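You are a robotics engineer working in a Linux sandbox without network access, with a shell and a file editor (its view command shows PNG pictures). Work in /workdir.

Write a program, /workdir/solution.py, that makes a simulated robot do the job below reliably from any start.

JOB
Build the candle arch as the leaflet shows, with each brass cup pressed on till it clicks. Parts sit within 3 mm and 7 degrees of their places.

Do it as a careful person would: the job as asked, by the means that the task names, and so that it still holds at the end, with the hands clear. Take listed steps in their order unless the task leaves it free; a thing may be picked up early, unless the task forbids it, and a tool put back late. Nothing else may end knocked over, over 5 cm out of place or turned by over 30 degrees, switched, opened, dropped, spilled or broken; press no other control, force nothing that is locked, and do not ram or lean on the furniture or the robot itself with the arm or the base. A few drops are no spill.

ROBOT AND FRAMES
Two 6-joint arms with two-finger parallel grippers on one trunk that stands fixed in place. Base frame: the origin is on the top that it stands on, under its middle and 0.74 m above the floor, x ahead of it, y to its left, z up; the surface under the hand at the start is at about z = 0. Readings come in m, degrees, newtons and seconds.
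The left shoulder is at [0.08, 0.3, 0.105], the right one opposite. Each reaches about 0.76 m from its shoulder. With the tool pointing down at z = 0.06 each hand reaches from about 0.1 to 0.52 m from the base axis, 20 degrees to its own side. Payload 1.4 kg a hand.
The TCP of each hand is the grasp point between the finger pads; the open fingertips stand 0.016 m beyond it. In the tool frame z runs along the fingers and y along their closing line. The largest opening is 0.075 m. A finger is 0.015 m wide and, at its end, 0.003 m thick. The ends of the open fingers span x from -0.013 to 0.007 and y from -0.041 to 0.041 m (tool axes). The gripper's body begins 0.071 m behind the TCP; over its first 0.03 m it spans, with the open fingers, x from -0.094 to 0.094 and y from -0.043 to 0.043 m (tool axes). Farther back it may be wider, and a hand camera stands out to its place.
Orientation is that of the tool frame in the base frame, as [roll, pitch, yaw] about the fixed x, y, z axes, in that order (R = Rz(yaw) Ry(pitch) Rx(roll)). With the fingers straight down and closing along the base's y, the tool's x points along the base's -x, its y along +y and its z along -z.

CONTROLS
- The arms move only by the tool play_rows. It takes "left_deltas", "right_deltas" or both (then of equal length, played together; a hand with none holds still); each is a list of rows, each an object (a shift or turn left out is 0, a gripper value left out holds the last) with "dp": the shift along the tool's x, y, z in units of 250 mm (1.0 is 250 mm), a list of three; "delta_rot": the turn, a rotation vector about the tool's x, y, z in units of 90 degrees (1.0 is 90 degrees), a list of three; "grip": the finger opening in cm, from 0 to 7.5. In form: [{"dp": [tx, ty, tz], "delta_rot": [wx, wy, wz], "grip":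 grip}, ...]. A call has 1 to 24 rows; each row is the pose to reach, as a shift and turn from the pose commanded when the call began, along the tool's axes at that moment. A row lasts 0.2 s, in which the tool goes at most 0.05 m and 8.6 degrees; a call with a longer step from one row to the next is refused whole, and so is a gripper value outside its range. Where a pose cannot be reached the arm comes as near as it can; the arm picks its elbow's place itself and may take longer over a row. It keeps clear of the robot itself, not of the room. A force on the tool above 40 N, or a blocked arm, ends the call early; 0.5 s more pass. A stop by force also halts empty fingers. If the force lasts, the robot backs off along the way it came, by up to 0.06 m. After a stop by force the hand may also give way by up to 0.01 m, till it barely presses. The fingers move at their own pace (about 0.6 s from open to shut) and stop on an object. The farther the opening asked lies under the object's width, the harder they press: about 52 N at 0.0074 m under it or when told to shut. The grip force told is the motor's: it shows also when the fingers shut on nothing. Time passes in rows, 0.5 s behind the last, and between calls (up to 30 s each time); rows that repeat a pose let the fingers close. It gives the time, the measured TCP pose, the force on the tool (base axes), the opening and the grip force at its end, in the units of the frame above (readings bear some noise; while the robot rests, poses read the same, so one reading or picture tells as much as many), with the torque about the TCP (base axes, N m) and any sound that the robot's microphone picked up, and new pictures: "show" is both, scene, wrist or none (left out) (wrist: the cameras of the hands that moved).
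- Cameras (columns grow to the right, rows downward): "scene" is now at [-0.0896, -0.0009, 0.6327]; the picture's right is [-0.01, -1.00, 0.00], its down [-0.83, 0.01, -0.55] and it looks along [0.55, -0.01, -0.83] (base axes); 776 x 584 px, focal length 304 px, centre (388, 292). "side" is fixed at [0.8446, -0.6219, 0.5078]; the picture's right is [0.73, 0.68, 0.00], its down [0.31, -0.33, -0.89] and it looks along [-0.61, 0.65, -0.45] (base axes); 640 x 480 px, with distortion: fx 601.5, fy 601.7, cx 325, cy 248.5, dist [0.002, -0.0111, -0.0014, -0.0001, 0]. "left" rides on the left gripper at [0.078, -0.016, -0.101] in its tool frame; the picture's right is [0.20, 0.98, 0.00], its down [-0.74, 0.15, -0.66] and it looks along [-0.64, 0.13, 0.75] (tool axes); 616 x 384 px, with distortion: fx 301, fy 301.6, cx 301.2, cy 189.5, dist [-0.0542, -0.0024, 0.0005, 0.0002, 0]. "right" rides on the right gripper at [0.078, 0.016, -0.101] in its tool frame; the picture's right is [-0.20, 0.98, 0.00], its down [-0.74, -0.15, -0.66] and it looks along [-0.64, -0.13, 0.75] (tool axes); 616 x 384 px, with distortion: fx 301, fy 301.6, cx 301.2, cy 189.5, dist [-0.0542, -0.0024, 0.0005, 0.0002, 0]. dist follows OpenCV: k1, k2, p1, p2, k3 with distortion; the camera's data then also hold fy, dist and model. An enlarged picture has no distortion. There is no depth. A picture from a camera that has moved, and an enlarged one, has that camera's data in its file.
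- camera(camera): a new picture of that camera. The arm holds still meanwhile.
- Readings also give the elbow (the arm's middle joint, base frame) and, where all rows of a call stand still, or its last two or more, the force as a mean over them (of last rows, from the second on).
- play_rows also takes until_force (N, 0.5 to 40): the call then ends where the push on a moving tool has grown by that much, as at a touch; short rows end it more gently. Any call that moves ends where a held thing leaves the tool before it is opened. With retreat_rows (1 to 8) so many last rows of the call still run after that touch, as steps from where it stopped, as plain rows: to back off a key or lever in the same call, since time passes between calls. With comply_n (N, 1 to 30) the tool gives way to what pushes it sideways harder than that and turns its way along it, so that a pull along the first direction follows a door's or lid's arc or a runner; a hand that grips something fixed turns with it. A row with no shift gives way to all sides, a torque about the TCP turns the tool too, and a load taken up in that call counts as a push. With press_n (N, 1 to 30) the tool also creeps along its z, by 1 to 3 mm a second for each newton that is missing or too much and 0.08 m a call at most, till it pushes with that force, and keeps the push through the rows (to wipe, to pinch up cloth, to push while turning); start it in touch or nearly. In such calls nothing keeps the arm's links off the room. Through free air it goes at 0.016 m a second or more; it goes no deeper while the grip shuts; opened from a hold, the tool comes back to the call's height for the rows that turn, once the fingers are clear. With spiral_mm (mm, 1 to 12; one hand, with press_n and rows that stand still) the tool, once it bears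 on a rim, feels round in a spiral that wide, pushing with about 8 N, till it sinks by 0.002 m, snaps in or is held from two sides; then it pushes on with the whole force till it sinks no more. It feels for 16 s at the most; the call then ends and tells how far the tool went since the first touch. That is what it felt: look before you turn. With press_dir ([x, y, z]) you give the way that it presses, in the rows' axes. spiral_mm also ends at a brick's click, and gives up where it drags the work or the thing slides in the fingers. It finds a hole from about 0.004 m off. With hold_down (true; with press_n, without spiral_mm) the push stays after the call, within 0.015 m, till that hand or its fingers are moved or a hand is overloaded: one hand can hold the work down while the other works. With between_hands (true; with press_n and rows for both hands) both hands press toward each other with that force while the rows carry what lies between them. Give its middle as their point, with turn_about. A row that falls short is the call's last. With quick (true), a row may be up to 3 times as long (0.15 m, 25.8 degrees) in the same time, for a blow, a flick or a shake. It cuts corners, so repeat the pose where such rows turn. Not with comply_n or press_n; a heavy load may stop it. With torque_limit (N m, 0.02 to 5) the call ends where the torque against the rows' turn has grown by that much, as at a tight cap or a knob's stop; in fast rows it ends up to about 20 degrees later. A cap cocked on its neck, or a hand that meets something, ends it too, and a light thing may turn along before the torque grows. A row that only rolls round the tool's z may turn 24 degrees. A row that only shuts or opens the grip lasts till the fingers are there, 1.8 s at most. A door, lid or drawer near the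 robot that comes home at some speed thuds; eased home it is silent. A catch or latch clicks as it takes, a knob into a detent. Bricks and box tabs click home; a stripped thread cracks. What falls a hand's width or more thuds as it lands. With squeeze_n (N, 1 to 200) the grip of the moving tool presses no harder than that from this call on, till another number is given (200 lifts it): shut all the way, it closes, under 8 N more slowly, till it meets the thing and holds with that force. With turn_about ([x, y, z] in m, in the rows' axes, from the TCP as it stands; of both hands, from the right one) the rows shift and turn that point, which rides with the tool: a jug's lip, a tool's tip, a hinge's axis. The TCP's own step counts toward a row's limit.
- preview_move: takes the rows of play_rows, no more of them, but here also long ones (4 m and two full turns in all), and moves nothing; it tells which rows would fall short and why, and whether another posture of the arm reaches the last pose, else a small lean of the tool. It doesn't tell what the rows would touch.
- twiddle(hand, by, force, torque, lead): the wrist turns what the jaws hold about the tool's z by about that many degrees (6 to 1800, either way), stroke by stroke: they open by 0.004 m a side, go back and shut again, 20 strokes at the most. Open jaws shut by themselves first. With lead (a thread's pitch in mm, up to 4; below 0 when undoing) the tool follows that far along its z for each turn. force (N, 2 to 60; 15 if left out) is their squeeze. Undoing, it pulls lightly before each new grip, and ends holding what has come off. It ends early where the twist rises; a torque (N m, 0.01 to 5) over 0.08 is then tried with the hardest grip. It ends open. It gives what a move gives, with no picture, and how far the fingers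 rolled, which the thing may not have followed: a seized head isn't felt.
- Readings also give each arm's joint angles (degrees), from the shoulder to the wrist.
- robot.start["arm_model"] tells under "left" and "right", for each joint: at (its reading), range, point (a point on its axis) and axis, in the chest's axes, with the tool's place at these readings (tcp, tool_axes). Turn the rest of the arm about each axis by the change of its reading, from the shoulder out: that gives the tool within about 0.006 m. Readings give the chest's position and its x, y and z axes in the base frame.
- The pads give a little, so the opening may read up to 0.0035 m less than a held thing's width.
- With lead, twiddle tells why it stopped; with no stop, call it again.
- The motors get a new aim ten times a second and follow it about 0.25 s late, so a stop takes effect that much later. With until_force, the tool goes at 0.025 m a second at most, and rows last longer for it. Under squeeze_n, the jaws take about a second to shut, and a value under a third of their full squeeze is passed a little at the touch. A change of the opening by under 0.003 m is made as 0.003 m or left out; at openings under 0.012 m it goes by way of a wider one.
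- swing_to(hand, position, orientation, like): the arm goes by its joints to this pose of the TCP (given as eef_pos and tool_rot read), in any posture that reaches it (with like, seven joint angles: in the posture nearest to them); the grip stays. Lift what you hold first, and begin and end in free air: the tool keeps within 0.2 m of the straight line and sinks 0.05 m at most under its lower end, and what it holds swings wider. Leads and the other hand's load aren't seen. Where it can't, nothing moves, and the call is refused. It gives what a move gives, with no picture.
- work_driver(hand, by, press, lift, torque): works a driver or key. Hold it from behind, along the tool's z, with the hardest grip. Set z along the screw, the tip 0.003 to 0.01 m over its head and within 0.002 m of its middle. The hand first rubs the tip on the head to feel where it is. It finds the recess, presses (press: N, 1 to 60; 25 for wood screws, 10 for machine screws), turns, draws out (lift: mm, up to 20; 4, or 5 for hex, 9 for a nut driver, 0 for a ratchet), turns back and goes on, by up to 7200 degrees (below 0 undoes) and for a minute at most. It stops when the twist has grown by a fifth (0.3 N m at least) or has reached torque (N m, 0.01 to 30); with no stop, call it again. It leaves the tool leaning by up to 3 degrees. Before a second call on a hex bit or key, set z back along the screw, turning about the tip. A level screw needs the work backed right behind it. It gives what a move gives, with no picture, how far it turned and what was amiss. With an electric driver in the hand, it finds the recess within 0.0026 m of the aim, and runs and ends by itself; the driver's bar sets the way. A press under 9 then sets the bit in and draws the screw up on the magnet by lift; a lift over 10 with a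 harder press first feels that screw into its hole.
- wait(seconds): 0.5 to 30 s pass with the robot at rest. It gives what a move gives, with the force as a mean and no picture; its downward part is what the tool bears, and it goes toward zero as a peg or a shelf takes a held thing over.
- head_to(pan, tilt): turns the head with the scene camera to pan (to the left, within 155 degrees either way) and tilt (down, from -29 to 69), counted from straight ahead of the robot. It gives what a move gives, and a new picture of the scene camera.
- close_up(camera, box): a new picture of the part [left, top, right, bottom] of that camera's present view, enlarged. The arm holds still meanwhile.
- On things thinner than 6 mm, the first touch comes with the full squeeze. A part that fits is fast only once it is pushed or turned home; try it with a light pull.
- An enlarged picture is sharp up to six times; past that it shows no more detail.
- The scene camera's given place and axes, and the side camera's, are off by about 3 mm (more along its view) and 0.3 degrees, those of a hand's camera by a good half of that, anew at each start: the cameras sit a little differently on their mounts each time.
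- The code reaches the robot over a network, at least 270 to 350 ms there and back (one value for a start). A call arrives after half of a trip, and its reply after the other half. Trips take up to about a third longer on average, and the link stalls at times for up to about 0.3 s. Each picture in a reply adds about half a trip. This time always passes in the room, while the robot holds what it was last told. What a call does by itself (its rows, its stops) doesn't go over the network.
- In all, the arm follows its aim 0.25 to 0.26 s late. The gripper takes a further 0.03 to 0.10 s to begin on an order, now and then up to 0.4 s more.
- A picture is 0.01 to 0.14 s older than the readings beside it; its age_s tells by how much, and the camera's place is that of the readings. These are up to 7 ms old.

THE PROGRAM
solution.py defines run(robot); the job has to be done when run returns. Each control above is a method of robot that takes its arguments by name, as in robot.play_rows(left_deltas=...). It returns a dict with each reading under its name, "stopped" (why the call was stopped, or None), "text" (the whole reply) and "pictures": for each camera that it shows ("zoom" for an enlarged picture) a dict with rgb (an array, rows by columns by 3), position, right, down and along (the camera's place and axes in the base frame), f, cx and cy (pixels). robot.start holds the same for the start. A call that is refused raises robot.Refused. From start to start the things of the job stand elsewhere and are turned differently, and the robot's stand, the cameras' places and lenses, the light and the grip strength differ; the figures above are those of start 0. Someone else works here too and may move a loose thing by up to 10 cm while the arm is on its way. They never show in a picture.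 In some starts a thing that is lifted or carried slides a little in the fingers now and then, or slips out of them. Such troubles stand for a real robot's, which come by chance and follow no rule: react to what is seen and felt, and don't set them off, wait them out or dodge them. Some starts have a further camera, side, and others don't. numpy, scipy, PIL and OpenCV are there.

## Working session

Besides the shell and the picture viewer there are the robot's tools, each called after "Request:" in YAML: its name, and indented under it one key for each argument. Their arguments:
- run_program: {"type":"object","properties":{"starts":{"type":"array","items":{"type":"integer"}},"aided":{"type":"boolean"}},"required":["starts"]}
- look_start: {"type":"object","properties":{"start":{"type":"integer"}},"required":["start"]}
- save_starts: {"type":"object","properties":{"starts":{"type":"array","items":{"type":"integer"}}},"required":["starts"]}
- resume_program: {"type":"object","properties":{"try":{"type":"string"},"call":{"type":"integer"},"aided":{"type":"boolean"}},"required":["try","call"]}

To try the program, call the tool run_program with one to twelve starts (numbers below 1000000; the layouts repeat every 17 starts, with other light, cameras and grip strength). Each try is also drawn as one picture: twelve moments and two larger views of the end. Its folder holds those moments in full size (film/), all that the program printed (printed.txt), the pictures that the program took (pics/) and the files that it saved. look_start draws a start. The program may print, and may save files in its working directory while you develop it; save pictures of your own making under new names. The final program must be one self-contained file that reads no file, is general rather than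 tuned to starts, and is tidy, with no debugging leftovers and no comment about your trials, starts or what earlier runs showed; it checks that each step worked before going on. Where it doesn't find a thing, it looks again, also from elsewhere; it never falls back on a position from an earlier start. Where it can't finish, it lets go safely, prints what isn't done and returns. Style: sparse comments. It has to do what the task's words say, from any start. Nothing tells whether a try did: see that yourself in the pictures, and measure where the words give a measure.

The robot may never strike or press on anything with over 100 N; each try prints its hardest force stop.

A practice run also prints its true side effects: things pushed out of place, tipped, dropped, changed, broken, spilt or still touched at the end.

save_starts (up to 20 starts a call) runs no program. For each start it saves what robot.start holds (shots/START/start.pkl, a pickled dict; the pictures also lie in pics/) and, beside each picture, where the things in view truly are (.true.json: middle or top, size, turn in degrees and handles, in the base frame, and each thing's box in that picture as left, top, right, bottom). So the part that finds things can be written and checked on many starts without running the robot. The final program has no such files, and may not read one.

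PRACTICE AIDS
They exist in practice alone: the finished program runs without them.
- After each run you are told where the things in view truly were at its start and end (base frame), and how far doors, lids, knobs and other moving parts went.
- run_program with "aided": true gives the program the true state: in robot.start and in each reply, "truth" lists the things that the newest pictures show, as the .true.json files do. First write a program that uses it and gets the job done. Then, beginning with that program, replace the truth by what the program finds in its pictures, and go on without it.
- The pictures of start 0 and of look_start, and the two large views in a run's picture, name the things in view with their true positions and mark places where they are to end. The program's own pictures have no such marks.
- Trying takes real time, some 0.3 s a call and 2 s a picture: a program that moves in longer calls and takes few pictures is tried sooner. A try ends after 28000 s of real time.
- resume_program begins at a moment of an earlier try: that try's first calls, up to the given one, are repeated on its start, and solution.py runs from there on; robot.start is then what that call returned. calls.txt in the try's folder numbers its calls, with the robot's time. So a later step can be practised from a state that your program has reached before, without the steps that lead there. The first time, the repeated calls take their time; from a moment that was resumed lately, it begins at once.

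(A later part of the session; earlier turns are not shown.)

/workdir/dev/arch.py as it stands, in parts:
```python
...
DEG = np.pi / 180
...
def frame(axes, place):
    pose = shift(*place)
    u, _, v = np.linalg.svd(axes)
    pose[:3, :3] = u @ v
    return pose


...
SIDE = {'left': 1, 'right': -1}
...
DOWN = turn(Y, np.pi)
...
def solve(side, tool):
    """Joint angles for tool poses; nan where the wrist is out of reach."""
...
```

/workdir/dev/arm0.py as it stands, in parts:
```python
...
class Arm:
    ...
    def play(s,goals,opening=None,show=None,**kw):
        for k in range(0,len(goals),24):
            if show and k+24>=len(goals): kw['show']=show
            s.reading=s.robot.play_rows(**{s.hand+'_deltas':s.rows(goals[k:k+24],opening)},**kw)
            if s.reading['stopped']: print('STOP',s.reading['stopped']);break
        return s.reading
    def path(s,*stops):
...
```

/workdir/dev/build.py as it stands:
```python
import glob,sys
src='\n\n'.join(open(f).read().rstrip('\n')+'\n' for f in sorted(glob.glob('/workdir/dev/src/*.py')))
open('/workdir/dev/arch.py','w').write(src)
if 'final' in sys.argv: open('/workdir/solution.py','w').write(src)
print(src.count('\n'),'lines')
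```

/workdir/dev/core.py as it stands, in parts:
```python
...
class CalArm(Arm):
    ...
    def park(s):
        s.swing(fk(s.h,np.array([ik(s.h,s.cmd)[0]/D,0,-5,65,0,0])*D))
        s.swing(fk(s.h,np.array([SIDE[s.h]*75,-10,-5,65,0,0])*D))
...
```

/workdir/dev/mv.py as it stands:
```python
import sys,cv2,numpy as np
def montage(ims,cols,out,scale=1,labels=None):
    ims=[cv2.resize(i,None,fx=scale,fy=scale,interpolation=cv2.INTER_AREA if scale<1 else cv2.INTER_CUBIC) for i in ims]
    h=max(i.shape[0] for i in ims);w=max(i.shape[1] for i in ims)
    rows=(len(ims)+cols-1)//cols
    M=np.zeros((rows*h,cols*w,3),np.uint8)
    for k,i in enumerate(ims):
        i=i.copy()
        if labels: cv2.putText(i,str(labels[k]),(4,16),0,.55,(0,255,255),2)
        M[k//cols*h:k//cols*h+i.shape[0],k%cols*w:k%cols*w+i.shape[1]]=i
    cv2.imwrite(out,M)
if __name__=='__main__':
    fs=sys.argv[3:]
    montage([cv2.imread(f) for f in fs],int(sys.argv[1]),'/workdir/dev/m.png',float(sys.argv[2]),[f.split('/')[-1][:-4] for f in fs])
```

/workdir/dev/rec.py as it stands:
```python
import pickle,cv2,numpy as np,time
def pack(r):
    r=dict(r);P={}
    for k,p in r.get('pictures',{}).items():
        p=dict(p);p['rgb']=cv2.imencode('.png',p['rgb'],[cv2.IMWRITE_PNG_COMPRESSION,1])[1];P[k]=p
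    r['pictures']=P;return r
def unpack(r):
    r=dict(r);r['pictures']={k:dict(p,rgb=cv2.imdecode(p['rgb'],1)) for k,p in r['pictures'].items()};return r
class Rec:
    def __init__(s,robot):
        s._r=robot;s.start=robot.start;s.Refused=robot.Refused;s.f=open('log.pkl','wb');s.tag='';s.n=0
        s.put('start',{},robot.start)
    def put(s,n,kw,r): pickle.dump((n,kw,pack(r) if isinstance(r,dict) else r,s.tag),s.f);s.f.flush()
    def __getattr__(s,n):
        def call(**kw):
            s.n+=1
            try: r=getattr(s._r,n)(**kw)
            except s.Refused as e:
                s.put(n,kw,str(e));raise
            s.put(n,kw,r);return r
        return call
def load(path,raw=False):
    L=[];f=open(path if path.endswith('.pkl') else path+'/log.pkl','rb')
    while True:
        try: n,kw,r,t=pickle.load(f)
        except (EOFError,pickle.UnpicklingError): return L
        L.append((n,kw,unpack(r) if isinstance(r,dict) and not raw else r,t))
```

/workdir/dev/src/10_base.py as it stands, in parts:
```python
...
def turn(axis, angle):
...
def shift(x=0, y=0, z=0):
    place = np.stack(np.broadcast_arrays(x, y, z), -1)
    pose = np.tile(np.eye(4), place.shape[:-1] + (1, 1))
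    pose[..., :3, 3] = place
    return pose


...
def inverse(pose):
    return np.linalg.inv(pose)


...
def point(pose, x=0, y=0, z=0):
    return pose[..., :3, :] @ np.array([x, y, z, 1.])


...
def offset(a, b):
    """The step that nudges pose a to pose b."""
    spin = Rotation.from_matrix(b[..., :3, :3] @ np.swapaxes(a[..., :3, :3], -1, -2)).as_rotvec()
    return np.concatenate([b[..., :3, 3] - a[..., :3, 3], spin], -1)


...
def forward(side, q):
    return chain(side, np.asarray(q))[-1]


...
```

```bash
cd /workdir; cat > dev/fric.py <<'EOF'
import sys;sys.path.insert(0,'/workdir/dev')
from arch import *
from rec import load
np.set_printoptions(precision=2,suppress=True,linewidth=190,formatter={'float':lambda v:'%5.2f'%v})
def pose(r,h): return frame(Rotation.from_euler('xyz',r[h+'_tool_rot'],degrees=True).as_matrix(),np.array(r[h+'_eef_pos'])*1000)
def series(run,h):
    L=load(run,True);cmd=pose(L[0][2],h);out=[]
    for n,kw,r,t in L[1:]:
        if n=='play_rows' and h+'_deltas' in kw:
            d=kw[h+'_deltas'][-1];cmd=cmd@frame(Rotation.from_rotvec(np.array(d['delta_rot'])*np.pi/2).as_matrix(),np.array(d['dp'])*250)
        if isinstance(r,dict) and h+'_eef_pos' in r: out.append((t,n,h+'_deltas' in kw,solve(SIDE[h],cmd)/DEG,solve(SIDE[h],pose(r,h))/DEG,r))
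    return out
if __name__=='__main__':
  for h in SIDE:
    S=series(sys.argv[1],h)
    for a,b in zip(S,S[1:]):
        if b[2] and (b[0]=='servo' or 'view 6' in b[0]) : print(h[0],'daim',np.clip(b[3]-a[3],-9,9),'dq',np.clip(b[4]-a[4],-9,9),'lag',b[3]-b[4])
EOF
python3 dev/fric.py runs/008_start0; python3 -c "
import sys;sys.path.insert(0,'dev')
from rec import load
L=load('runs/008_start0',True)
print([l for l in L if l[3]=='servo'][0][2]['text'])"
```

```text
l daim [ 9.00  5.04 -6.12  1.74 -9.00 -9.00] dq [ 9.00  4.98 -5.89  1.77 -9.00 -9.00] lag [ 0.09 -0.08 -0.07  0.13 -0.17 -0.28]
l daim [ 0.20  0.39 -0.54  0.16 -0.03  0.74] dq [ 0.09  0.30 -0.75  0.21  0.07  0.30] lag [ 0.20  0.01  0.14  0.09 -0.27  0.16]
l daim [ 0.11  0.09  0.41 -0.46 -0.09 -0.64] dq [ 0.19  0.36 -0.08  0.20 -0.09 -0.22] lag [ 0.13 -0.26  0.63 -0.56 -0.27 -0.25]
l daim [-0.26  0.24 -0.54  0.50  0.23 -0.18] dq [-0.05  0.09 -0.13  0.04 -0.01  0.05] lag [-0.08 -0.11  0.22 -0.10 -0.03 -0.48]
l daim [-0.13  0.16 -0.22  0.05  0.30 -0.23] dq [-0.16 -0.09  0.07 -0.14  0.10 -0.35] lag [-0.05  0.14 -0.07  0.08  0.18 -0.36]
l daim [ 0.00  1.00 -4.92  3.92 -0.00  0.00] dq [-0.03  0.72 -4.31  3.36  0.02 -0.03] lag [-0.02  0.41 -0.69  0.64  0.16 -0.33]
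l daim [ 0.11  0.29 -0.63  0.57 -0.19  0.31] dq [-0.05  0.61 -1.26  1.10 -0.03  0.05] lag [ 0.14  0.10 -0.06  0.11  0.01 -0.06]
l daim [-0.00 -1.29  5.18 -4.43  0.00 -0.00] dq [ 0.13 -0.96  4.90 -4.13 -0.08  0.02] lag [ 0.01 -0.23  0.21 -0.19  0.09 -0.08]
l daim [-0.21 -0.08  0.09  0.66  0.29 -0.18] dq [-0.23 -0.22  0.05  0.37  0.30  0.01] lag [ 0.02 -0.09  0.24  0.10  0.07 -0.28]
l daim [ 0.10 -0.36  0.50 -0.62 -0.02  0.18] dq [ 0.21  0.04 -0.20 -0.02 -0.09  0.10] lag [-0.09 -0.49  0.95 -0.50  0.14 -0.19]
l daim [-0.27 -0.40  0.69 -0.11  0.11 -0.37] dq [-0.31 -0.45  1.18 -0.34  0.10 -0.30] lag [-0.05 -0.44  0.45 -0.27  0.15 -0.26]
l daim [ 9.00 -9.00  9.00 -6.82  3.12  9.00] dq [ 9.00 -9.00  9.00 -6.89  3.59  9.00] lag [ 0.41  0.21 -0.07 -0.20 -0.33  0.09]
l daim [ 9.00  0.18 -0.20 -0.04  0.16 -0.16] dq [ 9.00  0.17 -0.41  0.04 -0.20  0.01] lag [-0.02  0.22  0.13 -0.28  0.04 -0.07]
r daim [ 9.00  0.38 -2.54  0.22 -9.00  9.00] dq [ 9.00 -0.40 -1.37 -0.26 -9.00  9.00] lag [ 0.15  0.48 -0.66  0.41 -0.52  0.66]
r daim [-0.33  0.30 -0.42  0.09  0.54 -0.78] dq [-0.16  0.19 -0.57  0.06  0.06 -0.10] lag [-0.02  0.59 -0.50  0.44 -0.04 -0.02]
r daim [-0.09  0.11  0.36  0.03 -0.10 -0.14] dq [ 0.02  0.32  0.00  0.39 -0.12  0.02] lag [-0.13  0.38 -0.15  0.08 -0.02 -0.18]
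r daim [-0.14 -0.57  0.44 -0.62  0.15 -0.14] dq [-0.26 -0.63  0.93 -0.69  0.08 -0.01] lag [-0.01  0.44 -0.63  0.15  0.05 -0.31]
r daim [ 0.20  0.59 -0.70  1.05 -0.58 -0.13] dq [ 0.21  0.40 -0.77  0.70 -0.34 -0.28] lag [-0.02  0.62 -0.56  0.50 -0.18 -0.15]
r daim [-0.00  1.24 -5.30  4.06  0.00 -0.00] dq [-0.08  1.36 -5.35  4.12  0.06 -0.05] lag [ 0.06  0.50 -0.51  0.44 -0.24 -0.10]
r daim [ 0.08 -0.41  0.30 -0.56 -0.06  0.57] dq [ 0.01  0.23 -0.60  0.07  0.01  0.16] lag [ 0.13 -0.14  0.39 -0.19 -0.31  0.31]
r daim [-0.00 -1.24  5.30 -4.06  0.00 -0.00] dq [-0.01 -0.97  5.14 -3.51  0.01 -0.00] lag [ 0.14 -0.41  0.55 -0.74 -0.32  0.32]
r daim [ 0.01 -0.28  0.17 -0.56 -0.01  0.02] dq [ 0.07 -0.84  0.92 -1.28  0.02 -0.02] lag [ 0.08  0.15 -0.19 -0.03 -0.36  0.35]
r daim [ 0.22  0.32 -0.28  0.47 -0.04  0.21] dq [ 0.26  0.40 -0.58  0.49 -0.23  0.48] lag [ 0.04  0.06  0.11 -0.05 -0.18  0.09]
r daim [-0.12 -0.61  0.70 -0.87  0.71 -0.80] dq [-0.09 -0.38  0.73 -0.48  0.35 -0.37] lag [ 0.01 -0.16  0.07 -0.44  0.18 -0.34]
r daim [-9.00 -9.00  9.00 -4.56  5.68 -9.00] dq [-9.00 -9.00  9.00 -4.98  5.19 -9.00] lag [-0.51  0.23 -0.49 -0.02  0.67 -0.94]
r daim [-9.00 -0.04  0.24  0.04 -0.13  0.01] dq [-9.00  0.31 -0.40  0.29  0.42 -1.12] lag [-0.31 -0.12  0.15 -0.28  0.12  0.18]
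time: 36.3
left_eef_pos: [0.3138, 0.0191, 0.1682]
left_tool_rot: [-171.9, -0.1, -153.9]
left_wrist_force: [0.2, 0.3, -0.7]
left_wrist_torque: [-0.04, -0.04, 0.01]
left_finger_gap: 0.036
left_grip_force: 0.0
left_joint angles: [40.3, 21.4, 0.0, 69.8, 81.5, 86.7, 66.6]
left_elbow: [0.1489, 0.2249, 0.351]
right_eef_pos: [-0.0404, -0.5467, 0.2288]
right_tool_rot: [-179.7, 25.1, 68.5]
right_wrist_force: [-0.6, 0.3, 0.8]
right_wrist_torque: [0.01, -0.01, 0.0]
right_finger_gap: 0.0751
right_grip_force: 0.1
right_joint angles: [-112.1, -10.3, 0.0, 90.6, 74.5, 90.0, -0.6]
right_elbow: [0.07, -0.2749, 0.3651]
left joints allow a turn about the tool's z of: [190.0, -50.0]
chest position: [0.0, 0.0, 0.1049]
chest axes: [[1.0, 0.0, 0.0], [0.0, 1.0, 0.0], [0.0, 0.0, 1.0]]
head pan, tilt: [0.1, 57.0]
```

```bash
cd /workdir; cp solution.py dev/collect1.py; cat > solution.py <<'EOF'
import sys
sys.path.insert(0,'/workdir/dev')
from arm0 import *
from rec import Rec
np.set_printoptions(precision=2,suppress=True,linewidth=190,formatter={'float':lambda v:'%5.2f'%v})
def run(robot):
    robot=Rec(robot);a=Arm(robot,'left')
    T=shift(330,200,190)@turn(Z,-20*DEG)@turn(Y,-20*DEG)@DOWN
    a.play(a.path(np.array([0,-10*DEG,0,75*DEG,0,0]),solve(1,T)))
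    last=[a.q];P0=forward(1,a.q)
    def rep(tag):
        print('%-8s'%tag,(a.q-last[0])/DEG,offset(P0,forward(1,a.q))[:3]);last[0]=a.q
    def raw(d,n=1,**kw):
        a.reading=robot.play_rows(left_deltas=[{'dp':(T[:3,:3].T@d/250).tolist()}]*n,**kw)
    for i in range(2): a.reading=robot.wait(seconds=1);rep('wait')
    for i in range(4): raw(np.zeros(3));rep('noop')
    for i in range(2): raw(np.zeros(3),5);rep('noop5')
    for i in range(8): raw(np.array([0,0,-.5]));rep('z-.5')
    a.reading=robot.wait(seconds=1);rep('wait')
    for i in range(6): raw(np.array([0,0,.5]),4);rep('z+.5x4')
    for i in range(6): raw(np.array([0,0,-4]));rep('z-4')
    a.reading=robot.wait(seconds=1);rep('wait')
    for i in range(6): raw(np.array([1,0,0]));rep('x+1')
    for i in range(2): a.reading=robot.wait(seconds=2);rep('wait')
EOF
```

```text
(no output)
```

Request:
run_program:
  starts: [0]
  aided: true

```text
start 0: the program ran to its end; ended at 54 s after 39 calls; force stops 0; side effects: none; picture: runs/009_start0/film.png
truly, at the start (base frame, m): candle arch foot middle [0.35, 0.021, 0.014], turned -85.0 degrees; short column middle [0.396, 0.473, 0.027], turned 143.0 degrees; medium column middle [0.328, 0.192, 0.029], turned 3.0 degrees; tall column middle [0.34, 0.345, 0.06], turned -90.0 degrees; medium column middle [0.367, 0.265, 0.047], turned 146.0 degrees; short column middle [0.239, 0.215, 0.027], turned 50.0 degrees; wooden heart middle [0.272, 0.425, 0.034], turned -90.0 degrees; wooden star middle [0.272, 0.345, 0.039], turned -90.0 degrees; wooden heart middle [0.272, 0.265, 0.034], turned -90.0 degrees; arch candle middle [0.422, -0.187, 0.052], turned -93.0 degrees; arch candle middle [0.419, -0.235, 0.052], turned -93.0 degrees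; arch candle middle [0.417, -0.283, 0.052], turned -93.0 degrees; arch candle middle [0.414, -0.331, 0.052], turned -93.0 degrees; arch candle middle [0.412, -0.379, 0.052], turned -93.0 degrees; brass candle cup middle [0.279, -0.194, 0.022], turned -93.0 degrees; brass candle cup middle [0.16, -0.371, 0.014], turned -97.0 degrees
truly, at the end (base frame, m): candle arch foot middle [0.35, 0.021, 0.014], turned -85.0 degrees; short column middle [0.396, 0.473, 0.027], turned 143.0 degrees; medium column middle [0.328, 0.192, 0.029], turned 3.0 degrees; tall column middle [0.34, 0.345, 0.06], turned -90.0 degrees; medium column middle [0.367, 0.265, 0.047], turned 146.0 degrees; short column middle [0.239, 0.215, 0.027], turned 50.0 degrees; wooden heart middle [0.272, 0.425, 0.034], turned -90.0 degrees; wooden star middle [0.272, 0.345, 0.039], turned -90.0 degrees; wooden heart middle [0.272, 0.265, 0.034], turned -90.0 degrees; arch candle middle [0.422, -0.187, 0.052], turned -93.0 degrees; arch candle middle [0.419, -0.235, 0.052], turned -93.0 degrees; arch candle middle [0.417, -0.283, 0.052], turned -93.0 degrees; arch candle middle [0.414, -0.331, 0.052], turned -93.0 degrees; arch candle middle [0.412, -0.379, 0.052], turned -93.0 degrees; brass candle cup middle [0.279, -0.194, 0.022], turned -93.0 degrees; brass candle cup middle [0.16, -0.371, 0.014], turned -97.0 degrees
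-0.30]
wait     [ 0.00 -0.01  0.03 -0.02  0.00  0.00] [-0.20 -0.20 -0.40]
noop     [ 0.00 -0.01  0.03 -0.02  0.00  0.00] [-0.20 -0.20 -0.50]
noop     [ 0.00  0.00  0.00  0.00  0.00  0.00] [-0.20 -0.20 -0.50]
noop     [ 0.04 -0.04  0.16 -0.11 -0.01  0.04] [-0.20  0.00 -1.00]
noop     [-0.01  0.00 -0.00  0.00  0.04 -0.10] [-0.20  0.00 -1.00]
noop5    [ 0.00 -0.01  0.03 -0.02  0.00  0.00] [-0.20  0.00 -1.10]
noop5    [ 0.00  0.00  0.00  0.00  0.00  0.00] [-0.20  0.00 -1.10]
z-.5     [-0.03  0.02  0.13 -0.05 -0.02  0.07] [-0.40 -0.10 -1.80]
z-.5     [-0.05 -0.02  0.38 -0.26  0.02 -0.05] [-0.60 -0.30 -3.40]
z-.5     [-0.08 -0.12  0.46 -0.34  0.03 -0.08] [-0.90 -0.60 -4.90]
z-.5     [ 0.01 -0.01  0.22 -0.21 -0.00  0.01] [-0.70 -0.60 -5.80]
z-.5     [-0.04  0.03  0.14 -0.17 -0.02  0.06] [-0.50 -0.90 -6.50]
z-.5     [ 0.00  0.00  0.00  0.00  0.00  0.00] [-0.50 -0.90 -6.50]
z-.5     [-0.01 -0.02  0.15 -0.23  0.00 -0.01] [-0.10 -1.10 -7.00]
z-.5     [-0.01  0.02  0.00 -0.02  0.00 -0.01] [ 0.00 -1.20 -7.10]
wait     [ 0.00 -0.01  0.03 -0.02  0.00  0.00] [-0.00 -1.20 -7.20]
z+.5x4   [-0.01 -0.02  0.02  0.00  0.00 -0.01] [-0.10 -1.20 -7.20]
z+.5x4   [ 0.00  0.00  0.00  0.00  0.00  0.00] [-0.10 -1.20 -7.20]
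z+.5x4   [-0.01  0.06 -0.10  0.04  0.00 -0.00] [ 0.10 -1.30 -7.00]
z+.5x4   [ 0.02 -0.03 -0.37  0.00 -0.00  0.02] [ 1.20 -1.60 -5.00]
z+.5x4   [ 0.01  0.01 -0.10  0.19 -0.00  0.01] [ 0.80 -1.40 -4.70]
z+.5x4   [-0.05  0.06 -0.16 -0.10  0.09 -0.23] [ 1.70 -1.90 -4.10]
z-4      [-0.02 -0.03  0.81 -0.28  0.00 -0.02] [ 0.30 -1.50 -7.80]
z-4      [-0.10 -0.28  1.24 -0.86  0.03 -0.10] [-0.60 -1.70 -12.10]
z-4      [ 0.08 -0.11  0.96 -0.85  0.01 -0.02] [-0.20 -1.40 -15.80]
z-4      [ 0.09 -0.41  1.33 -1.13 -0.03  0.09] [-0.30 -0.90 -19.80]
z-4      [-0.10 -0.02  0.95 -0.83  0.03 -0.09] [-0.30 -1.40 -23.90]
z-4      [ 0.09 -0.31  1.40 -1.19 -0.03  0.09] [-0.40 -0.90 -28.70]
wait     [ 0.00 -0.00  0.03 -0.02  0.00  0.00] [-0.40 -0.90 -28.80]
x+1      [ 0.02  0.12 -0.23  0.10 -0.01  0.02] [ 0.10 -1.00 -28.30]
x+1      [ 0.05  0.06 -0.11 -0.15  0.02 -0.04] [ 1.20 -1.10 -27.90]
x+1      [-0.05  0.25 -0.25  0.00  0.02 -0.04] [ 2.20 -1.70 -27.80]
x+1      [ 0.22  0.14 -0.11 -0.03 -0.04  0.11] [ 3.20 -0.90 -27.90]
x+1      [-0.00  0.27 -0.25  0.07 -0.00 -0.00] [ 4.00 -1.20 -28.00]
x+1      [ 0.01  0.17 -0.08  0.01 -0.00  0.01] [ 4.40 -1.30 -28.40]
wait     [ 0.03  0.07 -0.02 -0.05 -0.01  0.03] [ 4.80 -1.30 -28.60]
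wait     [-0.02  0.06 -0.05 -0.00  0.01 -0.02] [ 5.00 -1.50 -28.60]
```

```bash
cd /workdir; python3 - <<'EOF'
s=open('dev/collect1.py').read()
i=s.index("        robot.tag='servo'");j=s.index("        a.play(a.path(high(a.q[0]),high(a.side*112*DEG)))")
open('solution.py','w').write(s[:i]+"        robot.tag=''\n"+s[j:])
EOF
python3 - <<'EOF'
import sys;sys.path.insert(0,'/workdir/dev')
from rec import load
from mv import *
L=load('/workdir/runs/008_start2')
P=[(t,p['rgb'][...,::-1]) for n,k,r,t in L[1:] for p in r['pictures'].values()]
montage([cv2.resize(p,(480,int(480*p.shape[0]/p.shape[1]))) [-300:] for t,p in P[:20]],4,'/workdir/dev/m.png',1,[t for t,p in P])
EOF
```

```text
(no output)
```

View /workdir/dev/m.png

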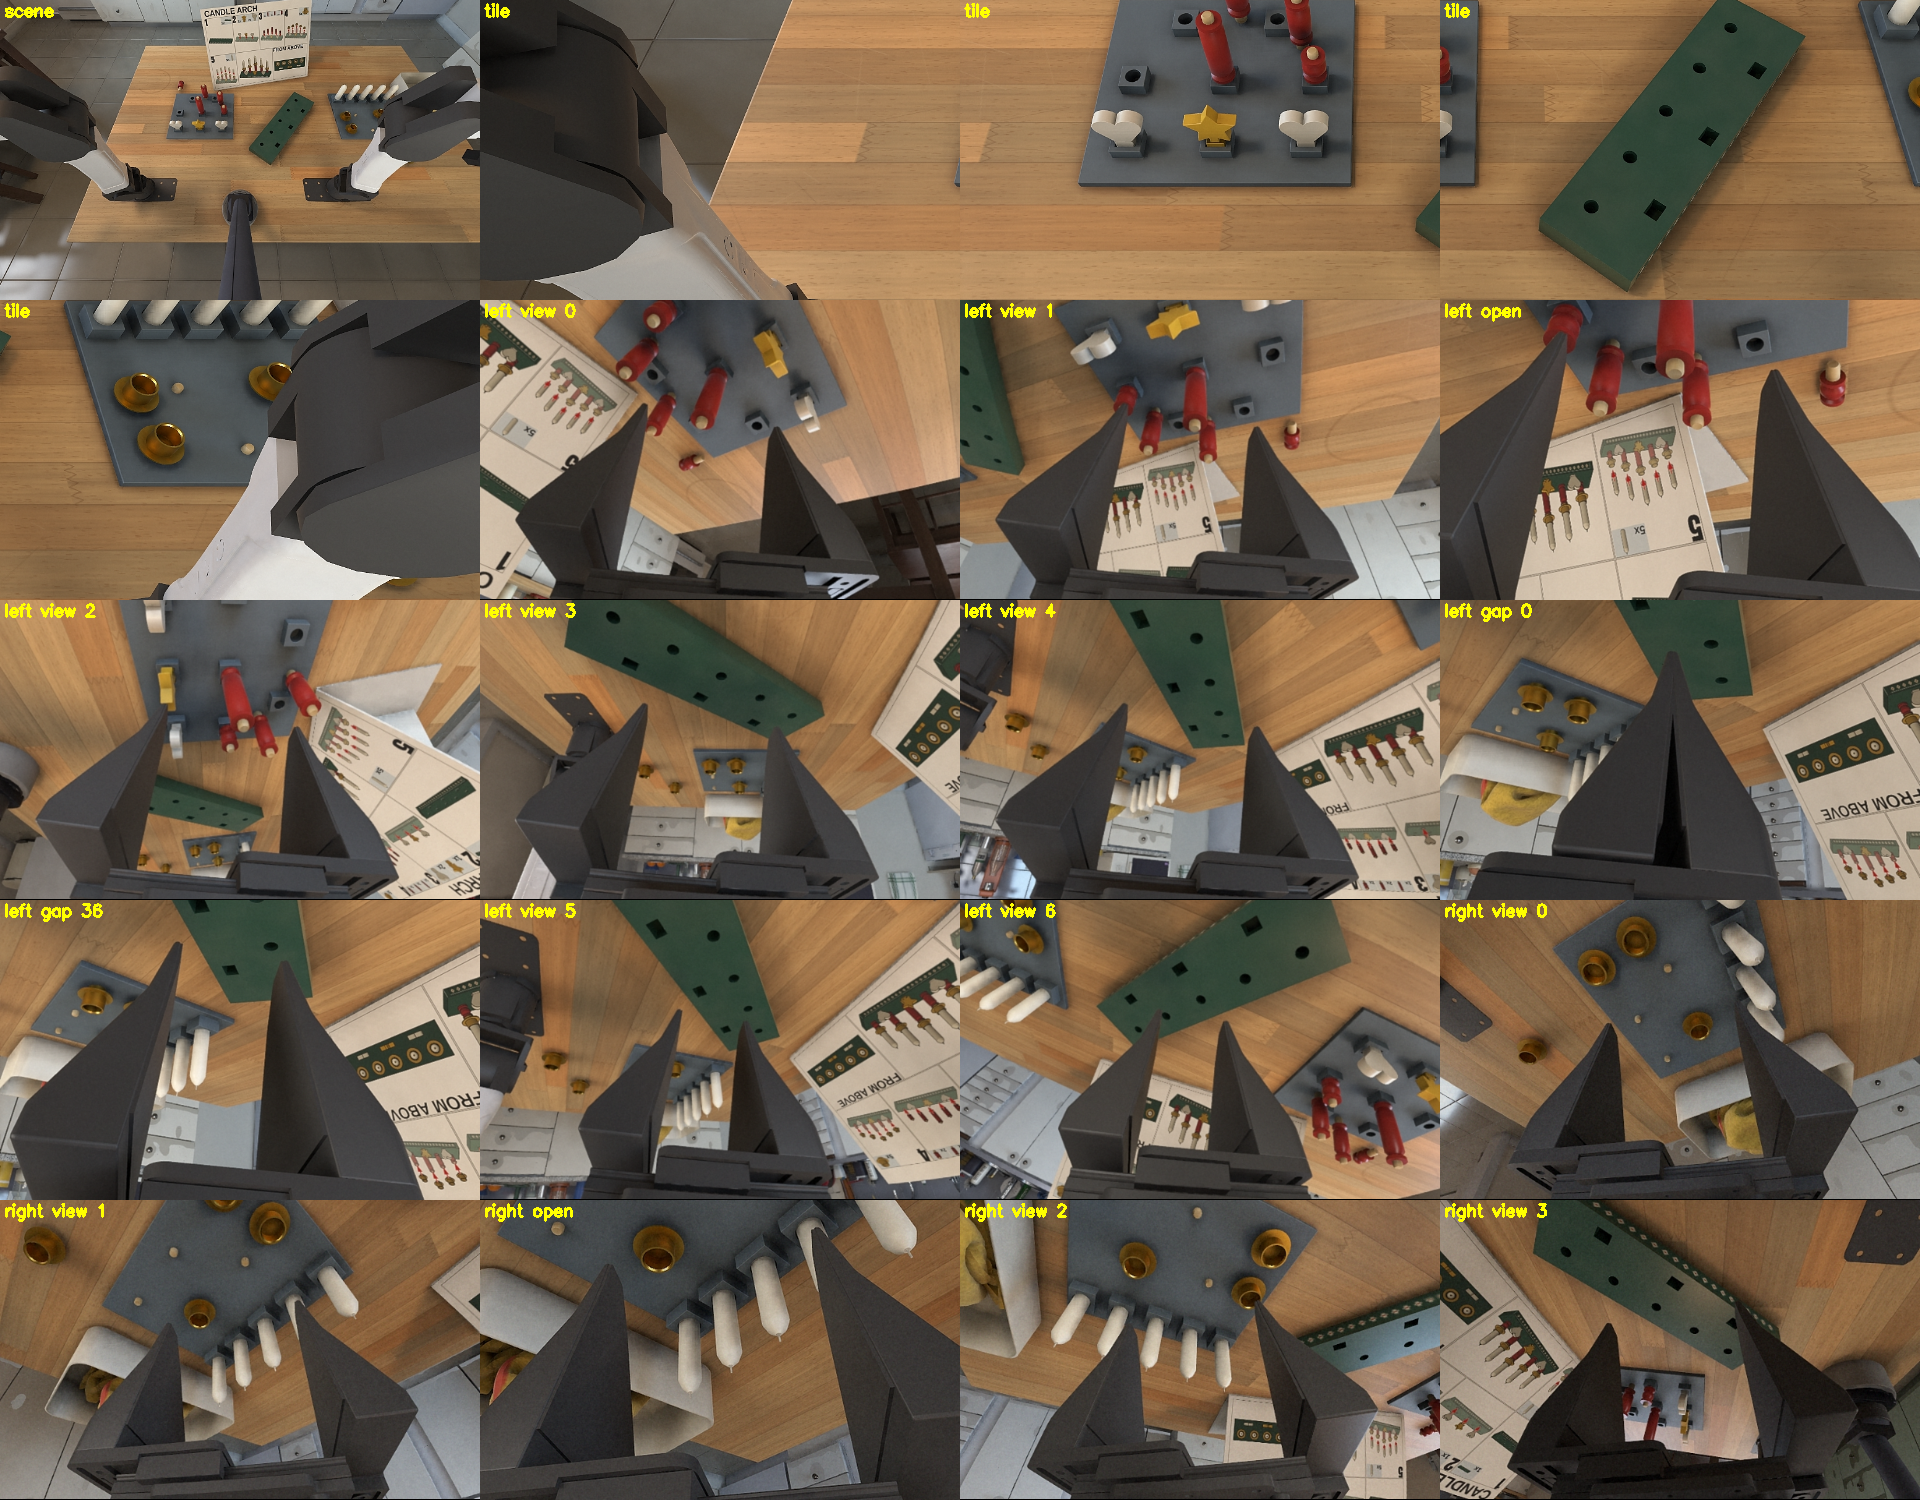

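```bash
cd /workdir; python3 - <<'EOF'
s=open('solution.py').read()
s=s.replace("high(a.side*112*DEG)","park(a.side)").replace("    both([a.path(high","    park=lambda side:np.array([side*135,15,-30,80,0,0])*DEG\n    both([a.path(high")
s=s.replace("c=point(inverse(cam),290,y,20)","c=point(inverse(cam),270,y,20)").replace("w=p['f']*.3;","w=p['f']*.38;").replace("(480,160,-160,-480)","(400,0,-400)")
open('solution.py','w').write(s)
EOF
```

```text
(no output)
```

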